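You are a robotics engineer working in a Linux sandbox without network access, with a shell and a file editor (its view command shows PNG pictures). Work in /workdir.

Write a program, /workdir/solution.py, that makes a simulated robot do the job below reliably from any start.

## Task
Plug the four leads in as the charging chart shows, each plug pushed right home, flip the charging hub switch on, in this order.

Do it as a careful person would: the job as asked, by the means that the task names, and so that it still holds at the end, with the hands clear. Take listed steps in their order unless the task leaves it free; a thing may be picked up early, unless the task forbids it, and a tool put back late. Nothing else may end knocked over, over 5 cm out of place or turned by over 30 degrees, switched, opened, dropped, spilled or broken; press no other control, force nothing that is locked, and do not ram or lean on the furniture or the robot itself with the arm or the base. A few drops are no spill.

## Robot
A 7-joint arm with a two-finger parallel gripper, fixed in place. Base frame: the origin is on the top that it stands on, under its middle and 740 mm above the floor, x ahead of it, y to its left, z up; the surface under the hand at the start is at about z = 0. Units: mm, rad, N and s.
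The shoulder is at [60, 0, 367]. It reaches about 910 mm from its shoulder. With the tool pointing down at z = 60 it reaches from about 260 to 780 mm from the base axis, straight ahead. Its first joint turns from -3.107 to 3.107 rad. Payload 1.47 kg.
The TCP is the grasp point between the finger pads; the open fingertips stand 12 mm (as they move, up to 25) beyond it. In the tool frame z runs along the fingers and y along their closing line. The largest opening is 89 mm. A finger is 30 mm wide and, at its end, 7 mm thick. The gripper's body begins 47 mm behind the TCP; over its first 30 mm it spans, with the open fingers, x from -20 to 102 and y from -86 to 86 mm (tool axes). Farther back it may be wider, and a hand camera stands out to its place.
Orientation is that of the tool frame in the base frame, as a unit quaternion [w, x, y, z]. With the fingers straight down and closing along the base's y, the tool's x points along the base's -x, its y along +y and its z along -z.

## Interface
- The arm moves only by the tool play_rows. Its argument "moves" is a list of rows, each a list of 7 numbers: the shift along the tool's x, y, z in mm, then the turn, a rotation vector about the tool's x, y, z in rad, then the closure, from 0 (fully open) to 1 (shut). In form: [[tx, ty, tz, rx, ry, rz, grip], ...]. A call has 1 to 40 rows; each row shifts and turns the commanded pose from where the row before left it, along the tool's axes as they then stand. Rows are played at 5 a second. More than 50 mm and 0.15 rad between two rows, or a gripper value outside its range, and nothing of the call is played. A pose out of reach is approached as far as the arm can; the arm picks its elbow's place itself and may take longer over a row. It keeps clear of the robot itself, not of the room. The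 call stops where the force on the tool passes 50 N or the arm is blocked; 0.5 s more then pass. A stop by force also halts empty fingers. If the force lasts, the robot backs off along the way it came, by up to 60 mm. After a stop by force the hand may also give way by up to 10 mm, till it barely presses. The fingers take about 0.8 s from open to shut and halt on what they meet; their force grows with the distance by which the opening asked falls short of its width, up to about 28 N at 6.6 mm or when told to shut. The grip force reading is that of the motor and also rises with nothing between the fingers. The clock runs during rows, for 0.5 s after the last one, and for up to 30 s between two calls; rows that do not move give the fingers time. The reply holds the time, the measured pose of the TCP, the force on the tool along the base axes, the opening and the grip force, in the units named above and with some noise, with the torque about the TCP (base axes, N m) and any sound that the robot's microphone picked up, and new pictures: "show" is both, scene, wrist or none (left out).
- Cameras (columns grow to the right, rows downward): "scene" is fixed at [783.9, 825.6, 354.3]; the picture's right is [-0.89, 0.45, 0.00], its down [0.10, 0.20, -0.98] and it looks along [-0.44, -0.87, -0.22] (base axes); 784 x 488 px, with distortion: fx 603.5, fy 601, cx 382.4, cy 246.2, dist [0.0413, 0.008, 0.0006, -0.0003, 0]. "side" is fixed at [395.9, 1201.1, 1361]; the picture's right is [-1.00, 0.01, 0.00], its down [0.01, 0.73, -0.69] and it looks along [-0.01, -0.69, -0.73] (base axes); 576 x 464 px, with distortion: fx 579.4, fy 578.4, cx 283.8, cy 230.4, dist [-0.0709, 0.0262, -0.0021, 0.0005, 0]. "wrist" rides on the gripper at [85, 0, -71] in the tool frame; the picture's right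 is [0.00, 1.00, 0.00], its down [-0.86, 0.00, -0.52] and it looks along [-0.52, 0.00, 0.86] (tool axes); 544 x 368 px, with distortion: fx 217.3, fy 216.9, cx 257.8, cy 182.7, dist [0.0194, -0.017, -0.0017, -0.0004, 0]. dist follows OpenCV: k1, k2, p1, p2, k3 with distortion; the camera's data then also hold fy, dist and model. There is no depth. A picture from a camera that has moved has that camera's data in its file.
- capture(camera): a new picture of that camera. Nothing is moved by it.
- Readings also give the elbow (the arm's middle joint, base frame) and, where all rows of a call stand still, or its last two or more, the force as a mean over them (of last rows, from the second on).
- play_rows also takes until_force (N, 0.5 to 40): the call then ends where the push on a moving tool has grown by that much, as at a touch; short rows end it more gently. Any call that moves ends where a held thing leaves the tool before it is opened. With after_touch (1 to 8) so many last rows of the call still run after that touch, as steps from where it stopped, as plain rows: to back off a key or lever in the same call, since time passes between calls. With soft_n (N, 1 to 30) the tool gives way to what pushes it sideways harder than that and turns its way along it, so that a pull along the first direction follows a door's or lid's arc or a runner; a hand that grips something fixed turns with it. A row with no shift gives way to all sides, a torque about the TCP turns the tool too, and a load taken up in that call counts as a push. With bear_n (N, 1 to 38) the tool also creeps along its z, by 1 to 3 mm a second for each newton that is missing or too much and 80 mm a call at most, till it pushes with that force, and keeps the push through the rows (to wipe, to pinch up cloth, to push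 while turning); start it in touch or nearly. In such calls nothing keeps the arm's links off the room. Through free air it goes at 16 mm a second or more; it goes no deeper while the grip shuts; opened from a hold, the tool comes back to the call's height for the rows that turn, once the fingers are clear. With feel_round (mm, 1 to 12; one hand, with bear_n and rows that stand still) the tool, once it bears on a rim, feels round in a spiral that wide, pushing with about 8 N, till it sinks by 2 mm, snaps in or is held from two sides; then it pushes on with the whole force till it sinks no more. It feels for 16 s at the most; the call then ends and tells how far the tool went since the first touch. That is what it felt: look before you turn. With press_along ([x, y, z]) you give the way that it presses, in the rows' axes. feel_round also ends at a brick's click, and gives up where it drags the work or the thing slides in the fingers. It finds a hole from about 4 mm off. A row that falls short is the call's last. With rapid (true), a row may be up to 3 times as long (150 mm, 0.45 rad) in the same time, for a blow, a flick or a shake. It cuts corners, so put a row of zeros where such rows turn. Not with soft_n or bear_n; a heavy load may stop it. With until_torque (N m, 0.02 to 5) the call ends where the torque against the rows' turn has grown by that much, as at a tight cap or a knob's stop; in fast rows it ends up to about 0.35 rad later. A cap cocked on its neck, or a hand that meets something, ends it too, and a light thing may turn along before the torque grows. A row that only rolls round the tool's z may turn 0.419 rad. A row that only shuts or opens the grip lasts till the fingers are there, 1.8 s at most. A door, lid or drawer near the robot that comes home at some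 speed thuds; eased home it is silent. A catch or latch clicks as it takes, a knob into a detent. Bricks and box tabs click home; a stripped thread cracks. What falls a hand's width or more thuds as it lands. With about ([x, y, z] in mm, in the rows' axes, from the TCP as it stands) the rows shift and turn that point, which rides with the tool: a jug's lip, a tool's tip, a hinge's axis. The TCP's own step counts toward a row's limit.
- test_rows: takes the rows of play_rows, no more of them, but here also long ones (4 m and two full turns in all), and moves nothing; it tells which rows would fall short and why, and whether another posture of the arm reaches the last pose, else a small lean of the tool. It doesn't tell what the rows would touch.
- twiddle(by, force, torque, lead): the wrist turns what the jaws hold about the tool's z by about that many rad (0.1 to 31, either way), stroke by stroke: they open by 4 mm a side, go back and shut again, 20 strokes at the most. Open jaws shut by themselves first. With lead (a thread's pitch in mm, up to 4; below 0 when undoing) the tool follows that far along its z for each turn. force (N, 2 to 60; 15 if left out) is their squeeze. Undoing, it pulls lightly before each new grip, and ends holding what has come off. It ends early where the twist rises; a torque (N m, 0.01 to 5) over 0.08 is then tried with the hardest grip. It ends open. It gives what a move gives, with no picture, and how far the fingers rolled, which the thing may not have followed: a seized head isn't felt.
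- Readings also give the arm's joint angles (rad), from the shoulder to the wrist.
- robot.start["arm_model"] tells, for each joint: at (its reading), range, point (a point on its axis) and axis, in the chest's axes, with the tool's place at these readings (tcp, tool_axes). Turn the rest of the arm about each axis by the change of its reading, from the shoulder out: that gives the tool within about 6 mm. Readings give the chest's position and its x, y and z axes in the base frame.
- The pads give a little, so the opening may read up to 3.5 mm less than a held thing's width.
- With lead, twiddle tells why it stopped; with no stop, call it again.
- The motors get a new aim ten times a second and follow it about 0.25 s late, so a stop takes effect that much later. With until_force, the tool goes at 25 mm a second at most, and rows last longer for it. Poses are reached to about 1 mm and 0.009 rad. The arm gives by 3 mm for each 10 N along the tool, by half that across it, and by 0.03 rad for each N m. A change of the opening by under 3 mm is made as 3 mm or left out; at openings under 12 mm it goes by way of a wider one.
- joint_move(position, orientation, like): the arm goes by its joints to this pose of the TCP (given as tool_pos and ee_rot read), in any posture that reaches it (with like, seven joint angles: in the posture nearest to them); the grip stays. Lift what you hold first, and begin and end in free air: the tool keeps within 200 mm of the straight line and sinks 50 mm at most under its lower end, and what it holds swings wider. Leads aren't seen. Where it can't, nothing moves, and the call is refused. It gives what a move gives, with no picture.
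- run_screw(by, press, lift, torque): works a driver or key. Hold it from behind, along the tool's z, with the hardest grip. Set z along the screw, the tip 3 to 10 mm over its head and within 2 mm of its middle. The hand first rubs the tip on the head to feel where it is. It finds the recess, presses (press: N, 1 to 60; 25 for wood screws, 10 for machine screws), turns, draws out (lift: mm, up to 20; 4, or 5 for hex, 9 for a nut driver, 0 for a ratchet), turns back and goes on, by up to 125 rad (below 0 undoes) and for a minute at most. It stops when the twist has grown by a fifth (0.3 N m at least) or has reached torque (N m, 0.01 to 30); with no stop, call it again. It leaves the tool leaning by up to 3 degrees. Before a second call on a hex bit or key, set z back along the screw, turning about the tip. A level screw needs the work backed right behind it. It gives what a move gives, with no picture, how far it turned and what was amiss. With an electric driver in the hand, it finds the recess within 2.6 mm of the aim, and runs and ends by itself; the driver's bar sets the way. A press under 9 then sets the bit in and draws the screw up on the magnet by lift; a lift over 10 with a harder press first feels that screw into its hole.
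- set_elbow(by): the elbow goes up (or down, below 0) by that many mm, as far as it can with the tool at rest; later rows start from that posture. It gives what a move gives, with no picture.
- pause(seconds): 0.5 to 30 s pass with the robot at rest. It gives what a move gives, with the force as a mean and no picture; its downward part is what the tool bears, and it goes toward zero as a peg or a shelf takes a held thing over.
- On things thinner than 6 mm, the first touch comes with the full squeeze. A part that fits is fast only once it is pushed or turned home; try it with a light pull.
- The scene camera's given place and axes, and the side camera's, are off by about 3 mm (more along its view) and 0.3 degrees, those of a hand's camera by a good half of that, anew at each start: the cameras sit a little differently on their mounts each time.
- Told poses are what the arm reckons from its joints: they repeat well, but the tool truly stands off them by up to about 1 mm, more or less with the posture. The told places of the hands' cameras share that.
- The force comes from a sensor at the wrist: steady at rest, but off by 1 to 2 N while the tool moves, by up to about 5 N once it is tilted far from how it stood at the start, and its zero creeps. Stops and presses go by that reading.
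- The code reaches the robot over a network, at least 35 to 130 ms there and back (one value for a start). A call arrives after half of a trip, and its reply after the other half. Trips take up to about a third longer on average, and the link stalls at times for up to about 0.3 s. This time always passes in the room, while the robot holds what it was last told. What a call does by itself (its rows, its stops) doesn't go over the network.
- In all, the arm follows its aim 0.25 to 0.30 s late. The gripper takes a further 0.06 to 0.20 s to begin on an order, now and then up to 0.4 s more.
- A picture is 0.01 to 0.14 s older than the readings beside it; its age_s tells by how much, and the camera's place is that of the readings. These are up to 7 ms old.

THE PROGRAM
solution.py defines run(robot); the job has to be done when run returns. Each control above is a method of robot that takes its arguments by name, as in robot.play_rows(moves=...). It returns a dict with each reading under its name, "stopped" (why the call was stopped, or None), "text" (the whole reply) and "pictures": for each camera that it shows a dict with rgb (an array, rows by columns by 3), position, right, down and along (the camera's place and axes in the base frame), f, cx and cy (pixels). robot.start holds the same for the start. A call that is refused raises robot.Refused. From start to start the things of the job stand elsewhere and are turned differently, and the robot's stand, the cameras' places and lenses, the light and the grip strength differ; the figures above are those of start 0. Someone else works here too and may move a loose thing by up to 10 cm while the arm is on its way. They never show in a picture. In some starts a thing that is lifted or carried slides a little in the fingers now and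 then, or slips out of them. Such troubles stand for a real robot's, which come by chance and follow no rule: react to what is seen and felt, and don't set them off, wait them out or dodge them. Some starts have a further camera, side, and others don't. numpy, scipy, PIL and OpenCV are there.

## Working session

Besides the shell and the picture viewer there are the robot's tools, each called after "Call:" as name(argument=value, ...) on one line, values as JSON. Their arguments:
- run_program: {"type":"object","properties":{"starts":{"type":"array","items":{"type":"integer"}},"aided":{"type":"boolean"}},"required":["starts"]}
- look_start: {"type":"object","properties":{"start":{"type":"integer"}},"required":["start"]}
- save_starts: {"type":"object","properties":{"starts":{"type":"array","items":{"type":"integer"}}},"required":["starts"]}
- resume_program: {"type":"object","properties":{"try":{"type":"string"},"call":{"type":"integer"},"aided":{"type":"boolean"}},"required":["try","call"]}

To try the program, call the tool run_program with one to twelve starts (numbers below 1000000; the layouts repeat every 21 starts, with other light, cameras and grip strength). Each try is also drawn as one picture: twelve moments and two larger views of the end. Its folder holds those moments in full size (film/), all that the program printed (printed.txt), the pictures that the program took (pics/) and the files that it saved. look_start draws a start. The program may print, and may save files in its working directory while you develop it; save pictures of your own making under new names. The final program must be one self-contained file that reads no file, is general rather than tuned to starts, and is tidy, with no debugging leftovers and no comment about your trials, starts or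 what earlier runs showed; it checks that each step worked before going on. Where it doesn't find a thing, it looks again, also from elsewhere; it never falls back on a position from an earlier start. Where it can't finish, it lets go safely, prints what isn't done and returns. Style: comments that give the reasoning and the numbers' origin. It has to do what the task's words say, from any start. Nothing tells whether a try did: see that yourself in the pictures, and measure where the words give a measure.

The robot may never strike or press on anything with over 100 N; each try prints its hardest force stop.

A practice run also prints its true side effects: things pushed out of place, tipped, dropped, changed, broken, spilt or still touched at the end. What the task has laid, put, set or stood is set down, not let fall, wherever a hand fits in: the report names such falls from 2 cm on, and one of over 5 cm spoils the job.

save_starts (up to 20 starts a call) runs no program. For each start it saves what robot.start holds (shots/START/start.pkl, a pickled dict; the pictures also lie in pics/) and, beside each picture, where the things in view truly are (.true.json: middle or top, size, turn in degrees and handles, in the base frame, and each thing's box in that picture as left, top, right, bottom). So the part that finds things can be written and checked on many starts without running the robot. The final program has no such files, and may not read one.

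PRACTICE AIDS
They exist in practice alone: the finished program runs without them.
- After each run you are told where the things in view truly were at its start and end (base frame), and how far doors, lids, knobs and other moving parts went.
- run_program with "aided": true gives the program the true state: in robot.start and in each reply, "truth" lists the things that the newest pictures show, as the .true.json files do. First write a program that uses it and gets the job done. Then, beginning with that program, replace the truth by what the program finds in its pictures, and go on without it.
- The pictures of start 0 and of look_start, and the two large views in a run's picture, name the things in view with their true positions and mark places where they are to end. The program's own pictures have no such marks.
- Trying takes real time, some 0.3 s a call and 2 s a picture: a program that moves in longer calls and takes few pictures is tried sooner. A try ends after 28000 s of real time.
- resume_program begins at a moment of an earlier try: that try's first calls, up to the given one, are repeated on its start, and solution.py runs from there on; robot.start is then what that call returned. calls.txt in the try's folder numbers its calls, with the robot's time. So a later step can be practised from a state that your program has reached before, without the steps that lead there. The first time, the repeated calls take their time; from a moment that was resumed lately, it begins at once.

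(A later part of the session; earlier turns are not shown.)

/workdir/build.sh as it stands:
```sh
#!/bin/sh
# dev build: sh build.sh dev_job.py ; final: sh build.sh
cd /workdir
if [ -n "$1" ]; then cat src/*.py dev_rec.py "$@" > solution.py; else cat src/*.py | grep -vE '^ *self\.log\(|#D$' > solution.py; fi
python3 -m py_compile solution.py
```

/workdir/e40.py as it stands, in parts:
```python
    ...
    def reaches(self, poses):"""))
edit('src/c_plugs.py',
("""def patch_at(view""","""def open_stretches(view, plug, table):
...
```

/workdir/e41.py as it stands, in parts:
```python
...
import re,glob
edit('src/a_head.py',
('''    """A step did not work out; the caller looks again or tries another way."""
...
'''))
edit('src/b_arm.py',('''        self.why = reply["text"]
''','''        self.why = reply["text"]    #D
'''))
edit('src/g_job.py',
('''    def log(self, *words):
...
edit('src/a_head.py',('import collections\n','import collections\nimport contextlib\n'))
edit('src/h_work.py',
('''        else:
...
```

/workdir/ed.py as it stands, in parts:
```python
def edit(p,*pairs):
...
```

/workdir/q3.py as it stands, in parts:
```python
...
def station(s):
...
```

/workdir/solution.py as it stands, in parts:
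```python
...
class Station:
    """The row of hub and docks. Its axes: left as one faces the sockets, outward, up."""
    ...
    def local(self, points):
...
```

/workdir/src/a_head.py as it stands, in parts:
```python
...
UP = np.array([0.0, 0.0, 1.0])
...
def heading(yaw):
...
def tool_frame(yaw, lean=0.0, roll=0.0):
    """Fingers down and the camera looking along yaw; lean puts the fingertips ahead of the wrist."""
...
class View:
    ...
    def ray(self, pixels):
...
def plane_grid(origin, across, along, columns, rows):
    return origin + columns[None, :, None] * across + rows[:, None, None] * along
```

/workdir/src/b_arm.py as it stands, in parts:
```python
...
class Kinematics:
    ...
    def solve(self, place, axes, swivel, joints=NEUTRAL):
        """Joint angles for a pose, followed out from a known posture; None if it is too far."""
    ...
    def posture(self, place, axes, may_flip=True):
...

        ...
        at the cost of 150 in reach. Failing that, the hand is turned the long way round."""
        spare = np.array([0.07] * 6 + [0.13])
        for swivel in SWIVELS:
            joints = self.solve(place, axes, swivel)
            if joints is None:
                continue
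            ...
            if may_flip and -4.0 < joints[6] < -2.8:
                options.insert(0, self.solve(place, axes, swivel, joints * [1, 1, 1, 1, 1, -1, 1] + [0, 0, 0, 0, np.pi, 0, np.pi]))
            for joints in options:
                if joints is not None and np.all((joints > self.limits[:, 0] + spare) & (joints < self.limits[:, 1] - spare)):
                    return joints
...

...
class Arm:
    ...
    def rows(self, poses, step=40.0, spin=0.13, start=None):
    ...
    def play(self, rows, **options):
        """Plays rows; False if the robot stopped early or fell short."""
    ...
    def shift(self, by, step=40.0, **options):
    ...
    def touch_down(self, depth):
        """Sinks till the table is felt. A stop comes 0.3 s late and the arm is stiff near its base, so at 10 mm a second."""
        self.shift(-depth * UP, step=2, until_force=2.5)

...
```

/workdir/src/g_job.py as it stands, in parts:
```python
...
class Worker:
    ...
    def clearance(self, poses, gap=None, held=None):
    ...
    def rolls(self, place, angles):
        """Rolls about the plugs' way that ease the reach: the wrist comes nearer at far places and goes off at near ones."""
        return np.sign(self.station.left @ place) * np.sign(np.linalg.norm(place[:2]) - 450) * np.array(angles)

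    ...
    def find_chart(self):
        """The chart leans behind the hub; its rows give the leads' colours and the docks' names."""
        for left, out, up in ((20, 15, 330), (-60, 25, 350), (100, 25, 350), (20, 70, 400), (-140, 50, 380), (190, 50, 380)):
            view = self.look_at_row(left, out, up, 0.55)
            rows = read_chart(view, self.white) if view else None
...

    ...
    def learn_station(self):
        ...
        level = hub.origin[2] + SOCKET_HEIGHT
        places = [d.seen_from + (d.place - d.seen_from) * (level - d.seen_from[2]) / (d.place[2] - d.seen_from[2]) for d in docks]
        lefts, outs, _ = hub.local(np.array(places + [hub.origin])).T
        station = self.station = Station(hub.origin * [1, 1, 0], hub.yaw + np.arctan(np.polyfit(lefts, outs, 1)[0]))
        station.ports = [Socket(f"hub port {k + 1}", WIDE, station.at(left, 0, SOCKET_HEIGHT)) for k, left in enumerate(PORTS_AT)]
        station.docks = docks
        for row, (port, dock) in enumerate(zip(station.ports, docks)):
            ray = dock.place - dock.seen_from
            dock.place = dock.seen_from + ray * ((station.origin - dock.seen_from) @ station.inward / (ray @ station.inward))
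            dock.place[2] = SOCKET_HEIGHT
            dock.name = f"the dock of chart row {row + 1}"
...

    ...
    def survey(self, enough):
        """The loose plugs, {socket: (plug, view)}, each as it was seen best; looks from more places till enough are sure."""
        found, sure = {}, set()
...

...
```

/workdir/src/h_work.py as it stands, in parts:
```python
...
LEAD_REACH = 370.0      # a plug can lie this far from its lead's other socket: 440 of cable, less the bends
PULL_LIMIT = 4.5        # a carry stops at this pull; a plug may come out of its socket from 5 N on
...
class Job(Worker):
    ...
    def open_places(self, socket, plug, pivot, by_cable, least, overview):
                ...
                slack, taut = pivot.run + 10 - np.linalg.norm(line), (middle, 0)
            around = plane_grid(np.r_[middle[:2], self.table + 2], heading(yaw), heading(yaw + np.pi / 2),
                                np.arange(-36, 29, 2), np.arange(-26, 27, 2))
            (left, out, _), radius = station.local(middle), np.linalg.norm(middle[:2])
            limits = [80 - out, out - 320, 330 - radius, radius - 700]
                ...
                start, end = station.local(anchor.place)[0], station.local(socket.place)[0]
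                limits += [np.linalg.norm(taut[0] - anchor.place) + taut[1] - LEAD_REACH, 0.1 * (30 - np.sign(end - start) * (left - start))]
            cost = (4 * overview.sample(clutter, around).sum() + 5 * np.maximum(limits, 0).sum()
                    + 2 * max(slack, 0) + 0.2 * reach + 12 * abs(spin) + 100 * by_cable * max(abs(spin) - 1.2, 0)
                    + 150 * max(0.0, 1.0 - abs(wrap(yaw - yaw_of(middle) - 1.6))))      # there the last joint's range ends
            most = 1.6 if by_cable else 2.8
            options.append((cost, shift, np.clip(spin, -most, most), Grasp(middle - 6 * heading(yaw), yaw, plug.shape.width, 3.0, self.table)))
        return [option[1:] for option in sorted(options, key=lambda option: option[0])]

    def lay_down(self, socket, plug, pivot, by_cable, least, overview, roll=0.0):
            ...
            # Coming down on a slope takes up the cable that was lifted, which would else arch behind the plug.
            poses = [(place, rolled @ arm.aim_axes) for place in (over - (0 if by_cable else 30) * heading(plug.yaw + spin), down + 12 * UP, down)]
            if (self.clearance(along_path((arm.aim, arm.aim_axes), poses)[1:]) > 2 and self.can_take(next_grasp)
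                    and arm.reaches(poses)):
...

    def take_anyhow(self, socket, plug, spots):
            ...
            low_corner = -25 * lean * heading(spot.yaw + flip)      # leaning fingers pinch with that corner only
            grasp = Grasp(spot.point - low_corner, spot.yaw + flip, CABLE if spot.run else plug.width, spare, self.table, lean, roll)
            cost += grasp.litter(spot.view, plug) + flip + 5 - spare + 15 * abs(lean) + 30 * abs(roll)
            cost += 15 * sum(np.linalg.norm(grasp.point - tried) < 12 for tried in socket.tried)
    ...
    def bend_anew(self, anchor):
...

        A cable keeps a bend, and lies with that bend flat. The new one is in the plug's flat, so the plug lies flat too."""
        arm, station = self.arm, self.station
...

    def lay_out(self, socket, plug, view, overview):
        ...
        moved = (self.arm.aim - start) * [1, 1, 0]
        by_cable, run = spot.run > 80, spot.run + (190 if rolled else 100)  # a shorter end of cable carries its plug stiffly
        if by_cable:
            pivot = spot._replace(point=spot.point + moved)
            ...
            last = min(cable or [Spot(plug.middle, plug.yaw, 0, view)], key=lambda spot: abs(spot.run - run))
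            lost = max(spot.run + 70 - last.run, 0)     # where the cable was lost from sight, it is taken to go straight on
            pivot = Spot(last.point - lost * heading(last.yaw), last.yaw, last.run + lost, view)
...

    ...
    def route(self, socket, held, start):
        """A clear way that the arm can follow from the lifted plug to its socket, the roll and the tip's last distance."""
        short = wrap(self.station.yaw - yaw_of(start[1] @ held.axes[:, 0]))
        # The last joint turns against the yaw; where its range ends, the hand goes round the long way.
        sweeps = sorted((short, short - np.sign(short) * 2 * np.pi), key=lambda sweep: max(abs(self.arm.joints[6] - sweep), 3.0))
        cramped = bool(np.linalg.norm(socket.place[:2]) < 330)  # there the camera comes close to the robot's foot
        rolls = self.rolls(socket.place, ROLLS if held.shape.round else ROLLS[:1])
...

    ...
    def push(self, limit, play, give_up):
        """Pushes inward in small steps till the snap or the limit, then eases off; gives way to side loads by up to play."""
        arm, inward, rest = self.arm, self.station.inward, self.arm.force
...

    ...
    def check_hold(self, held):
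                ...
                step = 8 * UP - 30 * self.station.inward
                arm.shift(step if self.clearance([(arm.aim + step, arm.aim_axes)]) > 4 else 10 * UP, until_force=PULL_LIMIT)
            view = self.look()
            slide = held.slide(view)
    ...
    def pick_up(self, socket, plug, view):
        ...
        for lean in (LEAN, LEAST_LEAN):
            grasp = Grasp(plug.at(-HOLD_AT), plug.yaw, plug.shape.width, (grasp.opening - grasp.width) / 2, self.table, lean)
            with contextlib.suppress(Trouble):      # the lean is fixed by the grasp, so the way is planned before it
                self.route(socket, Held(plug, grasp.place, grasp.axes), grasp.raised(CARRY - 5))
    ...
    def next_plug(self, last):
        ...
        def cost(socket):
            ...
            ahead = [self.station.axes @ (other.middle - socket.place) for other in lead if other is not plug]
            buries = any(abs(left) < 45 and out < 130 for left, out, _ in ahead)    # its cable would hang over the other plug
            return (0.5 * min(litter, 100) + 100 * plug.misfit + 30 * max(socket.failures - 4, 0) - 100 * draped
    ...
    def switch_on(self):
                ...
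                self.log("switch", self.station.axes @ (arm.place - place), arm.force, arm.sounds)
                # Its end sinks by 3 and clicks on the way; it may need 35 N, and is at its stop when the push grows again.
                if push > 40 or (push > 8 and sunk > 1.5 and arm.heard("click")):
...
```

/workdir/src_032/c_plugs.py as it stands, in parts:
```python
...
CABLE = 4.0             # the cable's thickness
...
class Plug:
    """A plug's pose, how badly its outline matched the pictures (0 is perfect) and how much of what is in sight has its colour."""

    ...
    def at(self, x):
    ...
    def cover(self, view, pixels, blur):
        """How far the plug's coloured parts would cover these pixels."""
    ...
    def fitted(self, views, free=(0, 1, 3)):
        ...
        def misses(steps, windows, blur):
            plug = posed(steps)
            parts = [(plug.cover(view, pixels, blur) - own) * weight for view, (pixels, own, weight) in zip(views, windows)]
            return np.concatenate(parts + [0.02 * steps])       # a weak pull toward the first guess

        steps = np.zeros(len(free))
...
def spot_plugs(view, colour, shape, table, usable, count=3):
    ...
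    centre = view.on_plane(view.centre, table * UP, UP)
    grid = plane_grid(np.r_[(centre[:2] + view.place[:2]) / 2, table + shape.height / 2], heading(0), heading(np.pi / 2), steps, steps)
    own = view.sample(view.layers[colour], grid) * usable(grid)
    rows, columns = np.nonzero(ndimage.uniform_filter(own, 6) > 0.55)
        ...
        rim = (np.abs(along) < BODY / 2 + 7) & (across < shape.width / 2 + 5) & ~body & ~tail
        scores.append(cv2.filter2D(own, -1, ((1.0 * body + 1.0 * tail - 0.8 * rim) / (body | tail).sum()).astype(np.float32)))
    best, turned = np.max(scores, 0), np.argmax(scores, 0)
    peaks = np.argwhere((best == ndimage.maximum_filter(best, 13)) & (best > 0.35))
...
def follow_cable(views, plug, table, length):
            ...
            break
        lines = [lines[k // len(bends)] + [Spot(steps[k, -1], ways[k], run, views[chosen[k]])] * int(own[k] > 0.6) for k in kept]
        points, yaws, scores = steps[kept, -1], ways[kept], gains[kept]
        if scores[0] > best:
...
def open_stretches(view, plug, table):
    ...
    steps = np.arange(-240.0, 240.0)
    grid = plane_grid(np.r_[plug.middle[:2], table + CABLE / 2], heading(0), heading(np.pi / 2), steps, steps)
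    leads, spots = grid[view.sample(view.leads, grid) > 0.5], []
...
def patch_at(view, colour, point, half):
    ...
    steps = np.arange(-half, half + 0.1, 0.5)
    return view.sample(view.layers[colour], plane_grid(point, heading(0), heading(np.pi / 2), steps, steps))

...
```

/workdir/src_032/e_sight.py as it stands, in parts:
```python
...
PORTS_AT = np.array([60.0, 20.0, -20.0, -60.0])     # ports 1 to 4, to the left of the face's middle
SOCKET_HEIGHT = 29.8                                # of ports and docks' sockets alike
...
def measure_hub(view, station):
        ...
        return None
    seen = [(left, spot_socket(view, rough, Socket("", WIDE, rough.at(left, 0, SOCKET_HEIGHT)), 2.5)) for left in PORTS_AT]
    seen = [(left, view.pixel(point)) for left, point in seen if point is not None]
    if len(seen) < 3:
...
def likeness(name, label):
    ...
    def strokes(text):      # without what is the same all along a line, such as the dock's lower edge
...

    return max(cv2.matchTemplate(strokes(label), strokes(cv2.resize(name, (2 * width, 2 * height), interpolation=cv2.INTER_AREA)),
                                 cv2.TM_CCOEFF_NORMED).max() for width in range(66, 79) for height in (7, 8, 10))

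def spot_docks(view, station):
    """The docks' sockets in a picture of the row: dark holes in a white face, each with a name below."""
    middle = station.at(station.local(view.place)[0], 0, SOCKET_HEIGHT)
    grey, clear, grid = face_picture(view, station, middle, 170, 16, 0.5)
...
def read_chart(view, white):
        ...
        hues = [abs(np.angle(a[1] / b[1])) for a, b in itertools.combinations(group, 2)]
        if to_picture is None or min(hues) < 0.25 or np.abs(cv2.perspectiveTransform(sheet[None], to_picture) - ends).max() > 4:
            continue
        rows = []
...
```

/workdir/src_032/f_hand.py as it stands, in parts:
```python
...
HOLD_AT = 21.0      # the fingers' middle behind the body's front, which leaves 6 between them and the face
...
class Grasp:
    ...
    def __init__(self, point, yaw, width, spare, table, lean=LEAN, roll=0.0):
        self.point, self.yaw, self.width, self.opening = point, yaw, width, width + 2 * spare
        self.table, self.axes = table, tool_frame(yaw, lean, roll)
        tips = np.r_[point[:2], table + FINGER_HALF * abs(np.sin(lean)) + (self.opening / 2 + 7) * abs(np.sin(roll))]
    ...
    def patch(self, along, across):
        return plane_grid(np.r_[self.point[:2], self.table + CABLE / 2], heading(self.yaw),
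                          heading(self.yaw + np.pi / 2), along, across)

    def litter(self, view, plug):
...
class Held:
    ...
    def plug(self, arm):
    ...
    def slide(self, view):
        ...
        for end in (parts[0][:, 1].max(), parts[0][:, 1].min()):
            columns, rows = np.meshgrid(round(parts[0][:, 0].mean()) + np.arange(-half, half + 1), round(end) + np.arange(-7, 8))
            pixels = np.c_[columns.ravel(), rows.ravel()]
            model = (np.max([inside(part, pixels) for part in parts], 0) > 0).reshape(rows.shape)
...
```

```bash
cd /workdir && cat > e42.py <<'E'
from ed import edit
edit('src/b_arm.py',
("""                options.insert(0, self.solve(place, axes, swivel, joints * [1, 1, 1, 1, 1, -1, 1] + [0, 0, 0, 0, np.pi, 0, np.pi]))
""","""                flipped = joints * [1, 1, 1, 1, 1, -1, 1] + [0, 0, 0, 0, np.pi, 0, np.pi]
                options.insert(0, self.solve(place, axes, swivel, flipped))
"""),
("""        spare = np.array([0.07] * 6 + [0.13])
""","""        spare = np.array([0.07] * 6 + [0.13])
        low, high = self.limits[:, 0] + spare, self.limits[:, 1] - spare
"""),
("np.all((joints > self.limits[:, 0] + spare) & (joints < self.limits[:, 1] - spare))","np.all((joints > low) & (joints < high))"),
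("Sinks till the table is felt. A stop comes 0.3 s late and the arm is stiff near its base, so at 10 mm a second.",
 "Sinks till the table is felt, at 10 mm a second: a stop comes 0.3 s late, and near its base the arm is stiff."))
edit('src/c_plugs.py',
("A plug's pose, how badly its outline matched the pictures (0 is perfect) and how much of what is in sight has its colour.",
 "A plug's pose, how badly its outline matched the pictures (misfit) and how much of it has its colour (shown)."),
("""            parts = [(plug.cover(view, pixels, blur) - own) * weight for view, (pixels, own, weight) in zip(views, windows)]
""","""            parts = [(plug.cover(view, pixels, blur) - own) * weight
                     for view, (pixels, own, weight) in zip(views, windows)]
"""),
("""    grid = plane_grid(np.r_[(centre[:2] + view.place[:2]) / 2, table + shape.height / 2], heading(0), heading(np.pi / 2), steps, steps)
""","""    grid = level_grid(np.r_[(centre[:2] + view.place[:2]) / 2, table + shape.height / 2], 0, steps, steps)
"""),
("""        scores.append(cv2.filter2D(own, -1, ((1.0 * body + 1.0 * tail - 0.8 * rim) / (body | tail).sum()).astype(np.float32)))
""","""        template = (1.0 * body + 1.0 * tail - 0.8 * rim) / (body | tail).sum()
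        scores.append(cv2.filter2D(own, -1, template.astype(np.float32)))
"""),
(" * int(own[k] > 0.6) for k in kept]"," * int(own[k] > 0.6)\n                 for k in kept]"),
("plane_grid(np.r_[plug.middle[:2], table + CABLE / 2], heading(0), heading(np.pi / 2), steps, steps)","level_grid(np.r_[plug.middle[:2], table + CABLE / 2], 0, steps, steps)"),
("plane_grid(point, heading(0), heading(np.pi / 2), steps, steps)","level_grid(point, 0, steps, steps)"))
edit('src/a_head.py',
("""    return origin + columns[None, :, None] * across + rows[:, None, None] * along
""","""    return origin + columns[None, :, None] * across + rows[:, None, None] * along


def level_grid(origin, yaw, ahead, aside):
    return plane_grid(origin, heading(yaw), heading(yaw + np.pi / 2), ahead, aside)
"""))
edit('src/e_sight.py',
("rough.at(left, 0, SOCKET_HEIGHT)), 2.5)) for left in PORTS_AT]","rough.at(left, 0, SOCKET_HEIGHT)), 2.5))\n            for left in PORTS_AT]"),
(("    return max(cv2.matchTemplate(","\n\ndef spot_docks"),
"""    sized = (cv2.resize(name, (2 * width, 2 * height), interpolation=cv2.INTER_AREA)
             for width in range(66, 79) for height in (7, 8, 10))
    return max(cv2.matchTemplate(strokes(label), strokes(text), cv2.TM_CCOEFF_NORMED).max() for text in sized)
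"""),
("""        if to_picture is None or min(hues) < 0.25 or np.abs(cv2.perspectiveTransform(sheet[None], to_picture) - ends).max() > 4:
""","""        if (to_picture is None or min(hues) < 0.25
                or np.abs(cv2.perspectiveTransform(sheet[None], to_picture) - ends).max() > 4):
"""))
edit('src/f_hand.py',
("""        return plane_grid(np.r_[self.point[:2], self.table + CABLE / 2], heading(self.yaw),
                          heading(self.yaw + np.pi / 2), along, across)
""","""        return level_grid(np.r_[self.point[:2], self.table + CABLE / 2], self.yaw, along, across)
"""),
("np.arange(-half, half + 1), round(end) + np.arange(-7, 8))","np.arange(-half, half + 1),\n                                        round(end) + np.arange(-7, 8))"))
edit('src/g_job.py',
("Rolls about the plugs' way that ease the reach: the wrist comes nearer at far places and goes off at near ones.",
 "Rolls about the plugs' way that ease the reach: the wrist comes nearer at far places, goes off at near ones."),
("(20, 70, 400), (-140, 50, 380), (190, 50, 380)):","(20, 70, 400),\n                              (-140, 50, 380), (190, 50, 380)):"),
("(d.place[2] - d.seen_from[2]) for d in docks]","(d.place[2] - d.seen_from[2])\n                  for d in docks]"),
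("SOCKET_HEIGHT)) for k, left in enumerate(PORTS_AT)]","SOCKET_HEIGHT))\n                         for k, left in enumerate(PORTS_AT)]"),
("""            dock.place = dock.seen_from + ray * ((station.origin - dock.seen_from) @ station.inward / (ray @ station.inward))
""","""            dock.place = dock.seen_from + ray * station.local(dock.seen_from)[1] / (ray @ station.inward)
"""),
("The loose plugs, {socket: (plug, view)}, each as it was seen best; looks from more places till enough are sure.",
 "The loose plugs, {socket: (plug, view)}, each as it was seen best; looks on till enough of them are sure."))
edit('src/h_work.py',
("""            around = plane_grid(np.r_[middle[:2], self.table + 2], heading(yaw), heading(yaw + np.pi / 2),
                                np.arange(-36, 29, 2), np.arange(-26, 27, 2))
""","""            around = level_grid(np.r_[middle[:2], self.table + 2], yaw, np.arange(-36, 29, 2), np.arange(-26, 27, 2))
"""),
("- LEAD_REACH, 0.1 * (30","- LEAD_REACH,\n                           0.1 * (30"),
("1.6))))      # there the last joint's range ends","1.6))))  # the last joint's range ends there"),
("""            options.append((cost, shift, np.clip(spin, -most, most), Grasp(middle - 6 * heading(yaw), yaw, plug.shape.width, 3.0, self.table)))
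""","""            next_grasp = Grasp(middle - 6 * heading(yaw), yaw, plug.shape.width, 3.0, self.table)
            options.append((cost, shift, np.clip(spin, -most, most), next_grasp))
"""),
("""            poses = [(place, rolled @ arm.aim_axes) for place in (over - (0 if by_cable else 30) * heading(plug.yaw + spin), down + 12 * UP, down)]
""","""            slope = (0 if by_cable else 30) * heading(plug.yaw + spin)
            poses = [(place, rolled @ arm.aim_axes) for place in (over - slope, down + 12 * UP, down)]
"""),
("""            grasp = Grasp(spot.point - low_corner, spot.yaw + flip, CABLE if spot.run else plug.width, spare, self.table, lean, roll)
""","""            width = CABLE if spot.run else plug.width
            grasp = Grasp(spot.point - low_corner, spot.yaw + flip, width, spare, self.table, lean, roll)
"""),
("A cable keeps a bend, and lies with that bend flat. The new one is in the plug's flat, so the plug lies flat too.",
 "A cable keeps a bend and lies with it flat. The new bend is in the plug's flat, so the plug lies flat too."),
("""        by_cable, run = spot.run > 80, spot.run + (190 if rolled else 100)  # a shorter end of cable carries its plug stiffly
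""","""        by_cable = spot.run > 80        # a shorter end of cable carries its plug stiffly
        run = spot.run + (190 if rolled else 100)
"""),
("# where the cable was lost from sight, it is taken to go straight on","# out of sight, the cable is taken to go straight on"),
("A clear way that the arm can follow from the lifted plug to its socket, the roll and the tip's last distance.",
 "A clear way for the arm from the lifted plug to its socket, with the roll and the tip's last distance."),
("2 * np.pi), key=lambda sweep:","2 * np.pi),\n                        key=lambda sweep:"),
("Pushes inward in small steps till the snap or the limit, then eases off; gives way to side loads by up to play.",
 "Pushes inward in small steps till the snap or the limit, then eases off; yields to side loads by up to play."),
("""                arm.shift(step if self.clearance([(arm.aim + step, arm.aim_axes)]) > 4 else 10 * UP, until_force=PULL_LIMIT)
""","""                is_clear = self.clearance([(arm.aim + step, arm.aim_axes)]) > 4
                arm.shift(step if is_clear else 10 * UP, until_force=PULL_LIMIT)
"""),
("""            grasp = Grasp(plug.at(-HOLD_AT), plug.yaw, plug.shape.width, (grasp.opening - grasp.width) / 2, self.table, lean)
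""","""            grasp = Grasp(plug.at(-HOLD_AT), plug.yaw, plug.shape.width, grasp.spare, self.table, lean)
"""),
("ahead)    # its cable would hang over the other plug","ahead)    # its cable would cover the other plug"),
("# Its end sinks by 3 and clicks on the way; it may need 35 N, and is at its stop when the push grows again.",
 "# Its end sinks by 3 and clicks on the way; it may need 35 N. At its stop the push grows again."))
edit('src/f_hand.py',("self.table, self.axes = table, tool_frame(yaw, lean, roll)","self.spare, self.table, self.axes = spare, table, tool_frame(yaw, lean, roll)"))
E
python3 e42.py && sh build.sh && python3 unused.py && awk 'length>124' solution.py | wc -l; python3 - <<'E'
exec(open('/workdir/solution.py').read())
st=Station(np.array([500.,10,0]),-.7); sf=np.array([300.,200,130]); ray=np.array([1.,-.6,-.3])
print(sf+ray*((st.origin-sf)@st.inward/(ray@st.inward)), sf+ray*st.local(sf)[1]/(ray@st.inward))
E
cp -r src src_033
```

```text
attrs set()
globals set()
undefined set()
0
[539.16649596  56.50010242  58.25005121] [539.16649596  56.50010242  58.25005121]
```

Call:
run_program(starts=[100,101,102,103,104,105,106,107,108,109,110,111], aided=false)

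```text
start 100: the program ran to its end; ended at 576 s after 434 calls; force stops 0; side effects: none; picture: runs/033_start100/film.png
truly, at the start (base frame, mm): teal lead middle [720.0, 281.0, 2.0]; teal wide plug middle [612.0, 208.0, 5.0], turned 134.0 degrees; teal round plug middle [642.0, 176.0, 6.0], turned 134.0 degrees; orange lead middle [220.0, -63.0, 2.0]; orange wide plug middle [260.0, 61.0, 5.0], turned -28.0 degrees; orange narrow plug middle [299.0, 40.0, 5.0], turned -28.0 degrees; purple lead middle [509.0, 346.0, 2.0]; purple wide plug middle [409.0, 263.0, 5.0], turned 140.0 degrees; purple round plug middle [442.0, 234.0, 6.0], turned 140.0 degrees; red lead middle [378.0, -22.0, 2.0]; red wide plug middle [407.0, 105.0, 5.0], turned -22.0 degrees; red narrow plug middle [447.0, 87.0, 5.0], turned -22.0 degrees; charging hub switch middle [522.0, -41.0, 56.0], turned to -0.0 degrees (shut 0.0, open 20.0)
truly, at the end (base frame, mm): teal lead middle [628.0, 210.0, 16.0]; teal wide plug middle [535.0, 60.0, 30.0], turned -136.0 degrees; teal round plug middle [758.0, 282.0, 30.0], turned -135.0 degrees; orange lead middle [544.0, 221.0, 14.0]; orange wide plug middle [563.0, 88.0, 30.0], turned -135.0 degrees; orange narrow plug middle [679.0, 205.0, 30.0], turned -134.0 degrees; purple lead middle [344.0, 21.0, 14.0]; purple wide plug middle [478.0, 3.0, 30.0], turned -134.0 degrees; purple round plug middle [362.0, -114.0, 30.0], turned -135.0 degrees; red lead middle [322.0, -24.0, 12.0]; red wide plug middle [506.0, 31.0, 30.0], turned -134.0 degrees; red narrow plug middle [283.0, -191.0, 30.0], turned -136.0 degrees; charging hub switch middle [522.0, -41.0, 56.0], turned to 20.0 degrees (shut 0.0, open 20.0); charging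 chart middle [657.0, -174.0, 133.0], turned -136.0 degrees
truly, parts that move: charging hub switch turns from 0 (shut) to 20 (open) degrees: -0 at the start, -0 to 20 on the way, 20 at the end

start 101: the program ran to its end; ended at 984 s after 699 calls; force stops 0; side effects: none; picture: runs/033_start101/film.png
truly, at the start (base frame, mm): teal lead middle [574.0, 291.0, 4.0]; teal wide plug middle [491.0, 183.0, 5.0], turned 149.0 degrees; teal round plug middle [542.0, 170.0, 6.0], turned 150.0 degrees; orange lead middle [218.0, -11.0, 2.0]; orange wide plug middle [276.0, 105.0, 5.0], turned -36.0 degrees; orange narrow plug middle [311.0, 79.0, 5.0], turned -36.0 degrees; purple lead middle [559.0, 285.0, 3.0]; purple wide plug middle [436.0, 250.0, 5.0], turned 123.0 degrees; purple round plug middle [452.0, 205.0, 6.0], turned 115.0 degrees; red lead middle [251.0, -120.0, 2.0]; red wide plug middle [344.0, -28.0, 5.0], turned -55.0 degrees; red narrow plug middle [368.0, -65.0, 5.0], turned -55.0 degrees; charging hub switch middle [522.0, -41.0, 56.0], turned to -0.0 degrees (shut 0.0, open 20.0); brush head box middle [320.0, -546.0, 55.0], turned -147.0 degrees
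truly, at the end (base frame, mm): teal lead middle [579.0, 238.0, 13.0]; teal wide plug middle [535.0, 59.0, 30.0], turned -136.0 degrees; teal round plug middle [758.0, 282.0, 30.0], turned -134.0 degrees; orange lead middle [549.0, 234.0, 26.0]; orange wide plug middle [563.0, 88.0, 30.0], turned -136.0 degrees; orange narrow plug middle [679.0, 205.0, 30.0], turned 45.0 degrees; purple lead middle [337.0, 22.0, 12.0]; purple wide plug middle [477.0, 3.0, 30.0], turned -134.0 degrees; purple round plug middle [362.0, -114.0, 30.0], turned -135.0 degrees; red lead middle [333.0, -22.0, 17.0]; red wide plug middle [506.0, 31.0, 30.0], turned -133.0 degrees; red narrow plug middle [283.0, -191.0, 30.0], turned -135.0 degrees; charging hub switch middle [522.0, -41.0, 56.0], turned to 20.0 degrees (shut 0.0, open 20.0); charging chart middle [728.0, -96.0, 133.0], turned -133.0 degrees
truly, parts that move: charging hub switch turns from 0 (shut) to 20 (open) degrees: -0 at the start, -0 to 20 on the way, 20 at the end

start 102: the program ran to its end; ended at 633 s after 470 calls; force stops 0; side effects: none; picture: runs/033_start102/film.png
truly, at the start (base frame, mm): teal lead middle [594.0, 157.0, 2.0]; teal wide plug middle [473.0, 108.0, 5.0], turned 121.0 degrees; teal round plug middle [496.0, 70.0, 6.0], turned 121.0 degrees; orange lead middle [278.0, -7.0, 3.0]; orange wide plug middle [302.0, 119.0, 5.0], turned -20.0 degrees; orange narrow plug middle [344.0, 106.0, 5.0], turned -23.0 degrees; purple lead middle [501.0, 299.0, 2.0]; purple wide plug middle [388.0, 234.0, 5.0], turned 130.0 degrees; purple round plug middle [416.0, 200.0, 6.0], turned 130.0 degrees; red lead middle [319.0, -35.0, 3.0]; red wide plug middle [405.0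, 68.0, 5.0], turned -41.0 degrees; red narrow plug middle [424.0, 30.0, 5.0], turned -47.0 degrees; charging hub switch middle [522.0, -41.0, 56.0], turned to -0.0 degrees (shut 0.0, open 20.0)
truly, at the end (base frame, mm): teal lead middle [579.0, 239.0, 13.0]; teal wide plug middle [535.0, 60.0, 30.0], turned -137.0 degrees; teal round plug middle [757.0, 282.0, 30.0], turned -134.0 degrees; orange lead middle [542.0, 222.0, 15.0]; orange wide plug middle [563.0, 88.0, 30.0], turned -136.0 degrees; orange narrow plug middle [678.0, 205.0, 31.0], turned -134.0 degrees; purple lead middle [344.0, 23.0, 14.0]; purple wide plug middle [478.0, 3.0, 30.0], turned -135.0 degrees; purple round plug middle [362.0, -114.0, 30.0], turned -135.0 degrees; red lead middle [325.0, -15.0, 12.0]; red wide plug middle [505.0, 31.0, 29.0], turned -133.0 degrees; red narrow plug middle [283.0, -191.0, 30.0], turned -137.0 degrees; charging hub switch middle [522.0, -41.0, 56.0], turned to 20.0 degrees (shut 0.0, open 20.0); charging chart middle [705.0, -119.0, 133.0], turned -132.0 degrees
truly, parts that move: charging hub switch turns from 0 (shut) to 20 (open) degrees: -0 at the start, -0 to 20 on the way, 20 at the end

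start 103: the program ran to its end; ended at 737 s after 503 calls; force stops 0; side effects: none; picture: runs/033_start103/film.png
truly, at the start (base frame, mm): teal lead middle [672.0, 309.0, 2.0]; teal wide plug middle [560.0, 241.0, 5.0], turned 131.0 degrees; teal round plug middle [589.0, 208.0, 6.0], turned 131.0 degrees; orange lead middle [394.0, 52.0, 2.0]; orange wide plug middle [420.0, 180.0, 5.0], turned -21.0 degrees; orange narrow plug middle [460.0, 163.0, 5.0], turned -21.0 degrees; purple lead middle [366.0, 384.0, 2.0]; purple wide plug middle [310.0, 266.0, 5.0], turned 164.0 degrees; purple round plug middle [352.0, 254.0, 6.0], turned 164.0 degrees; red lead middle [273.0, -70.0, 2.0]; red wide plug middle [287.0, 60.0, 5.0], turned -16.0 degrees; red narrow plug middle [329.0, 47.0, 5.0], turned -16.0 degrees; charging hub switch middle [487.0, -6.0, 56.0], turned to -0.0 degrees (shut 0.0, open 20.0); brush head box middle [284.0, -510.0, 55.0], turned -147.0 degrees; charging chart middle [663.0, -104.0, 133.0], turned -136.0 degrees
truly, at the end (base frame, mm): teal lead middle [544.0, 273.0, 13.0]; teal wide plug middle [500.0, 95.0, 30.0], turned -135.0 degrees; teal round plug middle [722.0, 317.0, 30.0], turned -134.0 degrees; orange lead middle [579.0, 251.0, 19.0]; orange wide plug middle [527.0, 124.0, 30.0], turned -136.0 degrees; orange narrow plug middle [644.0, 241.0, 30.0], turned -135.0 degrees; purple lead middle [308.0, 59.0, 13.0]; purple wide plug middle [443.0, 38.0, 29.0], turned -134.0 degrees; purple round plug middle [326.0, -78.0, 29.0], turned -135.0 degrees; red lead middle [292.0, 22.0, 13.0]; red wide plug middle [471.0, 66.0, 30.0], turned -134.0 degrees; red narrow plug middle [248.0, -155.0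, 30.0], turned -136.0 degrees; charging hub switch middle [486.0, -5.0, 56.0], turned to 20.0 degrees (shut 0.0, open 20.0); charging chart middle [663.0, -104.0, 133.0], turned -136.0 degrees
truly, parts that move: charging hub switch turns from 0 (shut) to 20 (open) degrees: -0 at the start, -0 to 20 on the way, 20 at the end

start 104: the program ran to its end; ended at 730 s after 596 calls; force stops 0; side effects: none; picture: runs/033_start104/film.png
truly, at the start (base frame, mm): teal lead middle [550.0, 387.0, 2.0]; teal wide plug middle [506.0, 265.0, 5.0], turned 170.0 degrees; teal round plug middle [549.0, 257.0, 6.0], turned 170.0 degrees; orange lead middle [191.0, 167.0, 3.0]; orange wide plug middle [261.0, 276.0, 5.0], turned -42.0 degrees; orange narrow plug middle [292.0, 246.0, 5.0], turned -46.0 degrees; purple lead middle [420.0, 406.0, 2.0]; purple wide plug middle [322.0, 321.0, 5.0], turned 141.0 degrees; purple round plug middle [356.0, 293.0, 6.0], turned 141.0 degrees; red lead middle [255.0, 136.0, 3.0]; red wide plug middle [380.0, 178.0, 5.0], turned -75.0 degrees; red narrow plug middle [382.0, 134.0, 5.0], turned -82.0 degrees; charging hub switch middle [487.0, 65.0, 56.0], turned to -0.0 degrees (shut 0.0, open 20.0); charging chart middle [660.0, -23.0, 133.0], turned -135.0 degrees
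truly, at the end (base frame, mm): teal lead middle [544.0, 344.0, 14.0]; teal wide plug middle [500.0, 166.0, 30.0], turned -136.0 degrees; teal round plug middle [722.0, 388.0, 30.0], turned -135.0 degrees; orange lead middle [514.0, 330.0, 14.0]; orange wide plug middle [528.0, 194.0, 30.0], turned -136.0 degrees; orange narrow plug middle [644.0, 311.0, 29.0], turned -135.0 degrees; purple lead middle [308.0, 128.0, 15.0]; purple wide plug middle [443.0, 109.0, 30.0], turned -134.0 degrees; purple round plug middle [327.0, -8.0, 30.0], turned -135.0 degrees; red lead middle [291.0, 98.0, 12.0]; red wide plug middle [471.0, 137.0, 30.0], turned -134.0 degrees; red narrow plug middle [249.0, -82.0, 29.0], turned -144.0 degrees; charging hub switch middle [486.0, 65.0, 56.0], turned to 20.0 degrees (shut 0.0, open 20.0); charging chart middle [660.0, -23.0, 133.0], turned -135.0 degrees
truly, parts that move: charging hub switch turns from 0 (shut) to 20 (open) degrees: -0 at the start, -0 to 20 on the way, 20 at the end

start 105: the program ran to its end; ended at 535 s after 404 calls; force stops 0; side effects: none; picture: runs/033_start105/film.png
truly, at the start (base frame, mm): teal lead middle [567.0, 221.0, 2.0]; teal wide plug middle [497.0, 111.0, 5.0], turned 157.0 degrees; teal round plug middle [538.0, 94.0, 6.0], turned 157.0 degrees; orange lead middle [209.0, 119.0, 2.0]; orange wide plug middle [327.0, 176.0, 5.0], turned -74.0 degrees; orange narrow plug middle [338.0, 133.0, 5.0], turned -74.0 degrees; purple lead middle [492.0, 293.0, 2.0]; purple wide plug middle [369.0, 250.0, 5.0], turned 119.0 degrees; purple round plug middle [390.0, 211.0, 6.0], turned 119.0 degrees; red lead middle [267.0, -65.0, 2.0]; red wide plug middle [384.0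, -8.0, 5.0], turned -74.0 degrees; red narrow plug middle [395.0, -51.0, 5.0], turned -74.0 degrees; charging hub switch middle [522.0, -41.0, 56.0], turned to -0.0 degrees (shut 0.0, open 20.0); charging chart middle [687.0, -150.0, 133.0], turned -136.0 degrees
truly, at the end (base frame, mm): teal lead middle [579.0, 238.0, 14.0]; teal wide plug middle [535.0, 59.0, 30.0], turned -135.0 degrees; teal round plug middle [758.0, 282.0, 30.0], turned -134.0 degrees; orange lead middle [544.0, 223.0, 15.0]; orange wide plug middle [563.0, 88.0, 30.0], turned -136.0 degrees; orange narrow plug middle [679.0, 205.0, 30.0], turned -135.0 degrees; purple lead middle [342.0, 15.0, 15.0]; purple wide plug middle [478.0, 3.0, 30.0], turned -134.0 degrees; purple round plug middle [362.0, -114.0, 30.0], turned -135.0 degrees; red lead middle [327.0, -13.0, 14.0]; red wide plug middle [506.0, 31.0, 30.0], turned -134.0 degrees; red narrow plug middle [283.0, -191.0, 30.0], turned -136.0 degrees; charging hub switch middle [522.0, -41.0, 56.0], turned to 20.0 degrees (shut 0.0, open 20.0); charging chart middle [687.0, -150.0, 133.0], turned -136.0 degrees
truly, parts that move: charging hub switch turns from 0 (shut) to 20 (open) degrees: -0 at the start, -0 to 20 on the way, 20 at the end

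start 106: the program ran to its end; ended at 686 s after 501 calls; force stops 0; side effects: none; picture: runs/033_start106/film.png
truly, at the start (base frame, mm): teal lead middle [715.0, 208.0, 2.0]; teal wide plug middle [594.0, 178.0, 5.0], turned 102.0 degrees; teal round plug middle [603.0, 135.0, 6.0], turned 102.0 degrees; orange lead middle [298.0, 31.0, 2.0]; orange wide plug middle [375.0, 136.0, 5.0], turned -46.0 degrees; orange narrow plug middle [405.0, 103.0, 5.0], turned -46.0 degrees; purple lead middle [618.0, 318.0, 2.0]; purple wide plug middle [520.0, 232.0, 5.0], turned 141.0 degrees; purple round plug middle [553.0, 204.0, 6.0], turned 141.0 degrees; red lead middle [384.0, -110.0, 2.0]; red wide plug middle [455.0, -1.0, 5.0], turned -43.0 degrees; red narrow plug middle [486.0, -32.0, 5.0], turned -43.0 degrees; charging hub switch middle [557.0, -76.0, 56.0], turned to -0.0 degrees (shut 0.0, open 20.0)
truly, at the end (base frame, mm): teal lead middle [613.0, 202.0, 12.0]; teal wide plug middle [571.0, 25.0, 30.0], turned -137.0 degrees; teal round plug middle [792.0, 247.0, 30.0], turned -134.0 degrees; orange lead middle [576.0, 186.0, 14.0]; orange wide plug middle [599.0, 52.0, 30.0], turned -135.0 degrees; orange narrow plug middle [713.0, 169.0, 30.0], turned -132.0 degrees; purple lead middle [380.0, -13.0, 13.0]; purple wide plug middle [514.0, -33.0, 30.0], turned -134.0 degrees; purple round plug middle [397.0, -149.0, 30.0], turned -137.0 degrees; red lead middle [362.0, -47.0, 13.0]; red wide plug middle [542.0, -4.0, 30.0], turned -134.0 degrees; red narrow plug middle [319.0, -225.0, 30.0], turned -140.0 degrees; charging hub switch middle [557.0, -76.0, 56.0], turned to 20.0 degrees (shut 0.0, open 20.0); charging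 chart middle [725.0, -148.0, 133.0], turned -135.0 degrees
truly, parts that move: charging hub switch turns from 0 (shut) to 20 (open) degrees: -0 at the start, -0 to 20 on the way, 20 at the end

start 107: the program ran to its end; ended at 680 s after 512 calls; force stops 0; side effects: none; picture: runs/033_start107/film.png
truly, at the start (base frame, mm): teal lead middle [664.0, 332.0, 2.0]; teal wide plug middle [594.0, 222.0, 5.0], turned 157.0 degrees; teal round plug middle [635.0, 205.0, 6.0], turned 157.0 degrees; orange lead middle [231.0, 27.0, 2.0]; orange wide plug middle [309.0, 131.0, 5.0], turned -47.0 degrees; orange narrow plug middle [338.0, 98.0, 5.0], turned -47.0 degrees; purple lead middle [574.0, 360.0, 2.0]; purple wide plug middle [461.0, 295.0, 5.0], turned 130.0 degrees; purple round plug middle [489.0, 261.0, 6.0], turned 130.0 degrees; red lead middle [361.0, -53.0, 2.0]; red wide plug middle [415.0, 66.0, 5.0], turned -34.0 degrees; red narrow plug middle [451.0, 40.0, 5.0], turned -34.0 degrees; charging hub switch middle [557.0, -6.0, 56.0], turned to -0.0 degrees (shut 0.0, open 20.0); brush head box middle [355.0, -511.0, 55.0], turned -147.0 degrees
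truly, at the end (base frame, mm): teal lead middle [615.0, 273.0, 13.0]; teal wide plug middle [570.0, 95.0, 30.0], turned -135.0 degrees; teal round plug middle [793.0, 317.0, 30.0], turned -135.0 degrees; orange lead middle [570.0, 264.0, 21.0]; orange wide plug middle [598.0, 123.0, 30.0], turned -135.0 degrees; orange narrow plug middle [715.0, 241.0, 30.0], turned 44.0 degrees; purple lead middle [379.0, 47.0, 16.0]; purple wide plug middle [514.0, 38.0, 30.0], turned -135.0 degrees; purple round plug middle [397.0, -79.0, 30.0], turned -135.0 degrees; red lead middle [363.0, 22.0, 13.0]; red wide plug middle [542.0, 66.0, 30.0], turned -134.0 degrees; red narrow plug middle [319.0, -155.0, 30.0], turned -136.0 degrees; charging hub switch middle [557.0, -6.0, 56.0], turned to 20.0 degrees (shut 0.0, open 20.0); charging chart middle [779.0, -30.0, 133.0], turned -133.0 degrees
truly, parts that move: charging hub switch turns from 0 (shut) to 20 (open) degrees: -0 at the start, -0 to 20 on the way, 20 at the end

start 108: the program ran to its end; ended at 836 s after 587 calls; force stops 0; side effects: none; picture: runs/033_start108/film.png
truly, at the start (base frame, mm): teal lead middle [566.0, 268.0, 2.0]; teal wide plug middle [477.0, 173.0, 5.0], turned 147.0 degrees; teal round plug middle [514.0, 149.0, 6.0], turned 147.0 degrees; orange lead middle [241.0, -10.0, 2.0]; orange wide plug middle [297.0, 107.0, 5.0], turned -35.0 degrees; orange narrow plug middle [333.0, 80.0, 5.0], turned -35.0 degrees; purple lead middle [430.0, 322.0, 2.0]; purple wide plug middle [339.0, 229.0, 5.0], turned 145.0 degrees; purple round plug middle [375.0, 204.0, 6.0], turned 145.0 degrees; red lead middle [318.0, -137.0, 2.0]; red wide plug middle [369.0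, -23.0, 5.0], turned -22.0 degrees; red narrow plug middle [409.0, -41.0, 5.0], turned -22.0 degrees; charging hub switch middle [522.0, -41.0, 56.0], turned to -0.0 degrees (shut 0.0, open 20.0); charging chart middle [717.0, -86.0, 133.0], turned -134.0 degrees
truly, at the end (base frame, mm): teal lead middle [580.0, 238.0, 13.0]; teal wide plug middle [535.0, 59.0, 30.0], turned -136.0 degrees; teal round plug middle [758.0, 282.0, 30.0], turned -135.0 degrees; orange lead middle [544.0, 224.0, 14.0]; orange wide plug middle [563.0, 88.0, 30.0], turned -136.0 degrees; orange narrow plug middle [679.0, 205.0, 30.0], turned -135.0 degrees; purple lead middle [344.0, 23.0, 14.0]; purple wide plug middle [478.0, 3.0, 30.0], turned -134.0 degrees; purple round plug middle [362.0, -114.0, 29.0], turned -136.0 degrees; red lead middle [324.0, -25.0, 13.0]; red wide plug middle [506.0, 31.0, 30.0], turned -134.0 degrees; red narrow plug middle [283.0, -190.0, 31.0], turned -137.0 degrees; charging hub switch middle [522.0, -41.0, 56.0], turned to 20.0 degrees (shut 0.0, open 20.0); charging chart middle [717.0, -86.0, 133.0], turned -134.0 degrees
truly, parts that move: charging hub switch turns from 0 (shut) to 20 (open) degrees: -0 at the start, -0 to 20 on the way, 20 at the end

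start 109: the program ran to its end; ended at 746 s after 567 calls; force stops 0; side effects: none; picture: runs/033_start109/film.png
truly, at the start (base frame, mm): teal lead middle [682.0, 324.0, 2.0]; teal wide plug middle [558.0, 303.0, 5.0], turned 100.0 degrees; teal round plug middle [566.0, 260.0, 6.0], turned 100.0 degrees; orange lead middle [221.0, 166.0, 2.0]; orange wide plug middle [342.0, 213.0, 5.0], turned -79.0 degrees; orange narrow plug middle [350.0, 169.0, 5.0], turned -79.0 degrees; purple lead middle [553.0, 423.0, 2.0]; purple wide plug middle [451.0, 342.0, 5.0], turned 138.0 degrees; purple round plug middle [484.0, 313.0, 6.0], turned 138.0 degrees; red lead middle [307.0, 27.0, 2.0]; red wide plug middle [409.0, 109.0, 5.0], turned -61.0 degrees; red narrow plug middle [429.0, 70.0, 5.0], turned -61.0 degrees; charging hub switch middle [557.0, 65.0, 56.0], turned to -0.0 degrees (shut 0.0, open 20.0)
truly, at the end (base frame, mm): teal lead middle [615.0, 342.0, 10.0]; teal wide plug middle [570.0, 166.0, 30.0], turned -136.0 degrees; teal round plug middle [792.0, 388.0, 30.0], turned -133.0 degrees; orange lead middle [584.0, 279.0, 15.0]; orange wide plug middle [599.0, 194.0, 30.0], turned 45.0 degrees; orange narrow plug middle [714.0, 311.0, 30.0], turned -135.0 degrees; purple lead middle [391.0, 140.0, 15.0]; purple wide plug middle [514.0, 109.0, 30.0], turned -135.0 degrees; purple round plug middle [397.0, -8.0, 30.0], turned -135.0 degrees; red lead middle [364.0, 95.0, 12.0]; red wide plug middle [542.0, 137.0, 30.0], turned -134.0 degrees; red narrow plug middle [319.0, -84.0, 29.0], turned -137.0 degrees; charging hub switch middle [557.0, 65.0, 56.0], turned to 20.0 degrees (shut 0.0, open 20.0); charging chart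 middle [704.0, -42.0, 133.0], turned -136.0 degrees
truly, parts that move: charging hub switch turns from 0 (shut) to 20 (open) degrees: -0 at the start, -0 to 20 on the way, 20 at the end

start 110: the program ran to its end; ended at 634 s after 505 calls; force stops 0; side effects: none; picture: runs/033_start110/film.png
truly, at the start (base frame, mm): teal lead middle [535.0, 504.0, 2.0]; teal wide plug middle [489.0, 385.0, 5.0], turned 165.0 degrees; teal round plug middle [530.0, 372.0, 6.0], turned 169.0 degrees; orange lead middle [335.0, 253.0, 7.0]; orange wide plug middle [449.0, 320.0, 5.0], turned -82.0 degrees; orange narrow plug middle [454.0, 276.0, 5.0], turned -82.0 degrees; purple lead middle [457.0, 523.0, 2.0]; purple wide plug middle [365.0, 429.0, 5.0], turned 135.0 degrees; purple round plug middle [396.0, 410.0, 6.0], turned 148.0 degrees; red lead middle [277.0, 182.0, 2.0]; red wide plug middle [357.0, 285.0, 5.0], turned -47.0 degrees; red narrow plug middle [386.0, 252.0, 5.0], turned -47.0 degrees; charging hub switch middle [487.0, 136.0, 56.0], turned to -0.0 degrees (shut 0.0, open 20.0)
truly, at the end (base frame, mm): teal lead middle [546.0, 416.0, 15.0]; teal wide plug middle [500.0, 236.0, 30.0], turned -136.0 degrees; teal round plug middle [722.0, 458.0, 30.0], turned -134.0 degrees; orange lead middle [514.0, 399.0, 16.0]; orange wide plug middle [528.0, 264.0, 30.0], turned -136.0 degrees; orange narrow plug middle [643.0, 382.0, 30.0], turned -134.0 degrees; purple lead middle [308.0, 199.0, 14.0]; purple wide plug middle [442.0, 179.0, 30.0], turned -133.0 degrees; purple round plug middle [326.0, 63.0, 30.0], turned -135.0 degrees; red lead middle [293.0, 165.0, 13.0]; red wide plug middle [471.0, 208.0, 30.0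], turned -135.0 degrees; red narrow plug middle [248.0, -13.0, 29.0], turned -138.0 degrees; charging hub switch middle [486.0, 136.0, 56.0], turned to 20.0 degrees (shut 0.0, open 20.0); charging chart middle [723.0, 130.0, 133.0], turned -136.0 degrees
truly, parts that move: charging hub switch turns from 0 (shut) to 20 (open) degrees: -0 at the start, -0 to 20 on the way, 20 at the end

start 111: the program ran to its end; ended at 621 s after 492 calls; force stops 0; side effects: none; picture: runs/033_start111/film.png
truly, at the start (base frame, mm): teal lead middle [753.0, 218.0, 2.0]; teal wide plug middle [646.0, 157.0, 5.0], turned 116.0 degrees; teal round plug middle [665.0, 117.0, 6.0], turned 116.0 degrees; orange lead middle [350.0, 146.0, 2.0]; orange wide plug middle [453.0, 226.0, 5.0], turned -62.0 degrees; orange narrow plug middle [473.0, 186.0, 5.0], turned -62.0 degrees; purple lead middle [586.0, 245.0, 2.0]; purple wide plug middle [513.0, 137.0, 5.0], turned 155.0 degrees; purple round plug middle [552.0, 119.0, 6.0], turned 155.0 degrees; red lead middle [311.0, -79.0, 2.0]; red wide plug middle [431.0, -30.0, 5.0], turned -77.0 degrees; red narrow plug middle [440.0, -73.0, 5.0], turned -77.0 degrees; charging hub switch middle [593.0, -41.0, 56.0], turned to -0.0 degrees (shut 0.0, open 20.0); brush head box middle [390.0, -546.0, 55.0], turned -147.0 degrees
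truly, at the end (base frame, mm): teal lead middle [649.0, 236.0, 12.0]; teal wide plug middle [606.0, 60.0, 30.0], turned -136.0 degrees; teal round plug middle [828.0, 282.0, 30.0], turned -134.0 degrees; orange lead middle [630.0, 224.0, 21.0]; orange wide plug middle [634.0, 88.0, 30.0], turned -136.0 degrees; orange narrow plug middle [749.0, 205.0, 31.0], turned -135.0 degrees; purple lead middle [413.0, 21.0, 14.0]; purple wide plug middle [548.0, 2.0, 30.0], turned -133.0 degrees; purple round plug middle [433.0, -114.0, 30.0], turned -135.0 degrees; red lead middle [398.0, -13.0, 13.0]; red wide plug middle [577.0, 31.0, 30.0], turned -134.0 degrees; red narrow plug middle [354.0, -191.0, 30.0], turned -135.0 degrees; charging hub switch middle [592.0, -41.0, 56.0], turned to 20.0 degrees (shut 0.0, open 20.0); charging chart middle [842.0, -46.0, 133.0], turned -137.0 degrees
truly, parts that move: charging hub switch turns from 0 (shut) to 20 (open) degrees: -0 at the start, -0 to 20 on the way, 20 at the end
```

```bash
cd /workdir; cp solution.py solution_033.py; for d in runs/033_*; do echo "$d: $(wc -c < $d/printed.txt) bytes printed, $(ls $d/pics/*.png | wc -l) pics"; done; ls runs/033_start104/pics | tail -16
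```

```text
runs/033_start100: 0 bytes printed, 72 pics
runs/033_start101: 0 bytes printed, 103 pics
runs/033_start102: 0 bytes printed, 83 pics
runs/033_start103: 0 bytes printed, 80 pics
runs/033_start104: 0 bytes printed, 96 pics
runs/033_start105: 0 bytes printed, 73 pics
runs/033_start106: 0 bytes printed, 85 pics
runs/033_start107: 0 bytes printed, 80 pics
runs/033_start108: 0 bytes printed, 109 pics
runs/033_start109: 0 bytes printed, 99 pics
runs/033_start110: 0 bytes printed, 92 pics
runs/033_start111: 0 bytes printed, 78 pics
580_wrist.json
580_wrist.png
589_wrist.json
589_wrist.png
592_wrist.json
592_wrist.png
611_wrist.json
611_wrist.png
614_wrist.json
614_wrist.png
629_wrist.json
629_wrist.png
633_wrist.json
633_wrist.png
645_wrist.json
645_wrist.png
```

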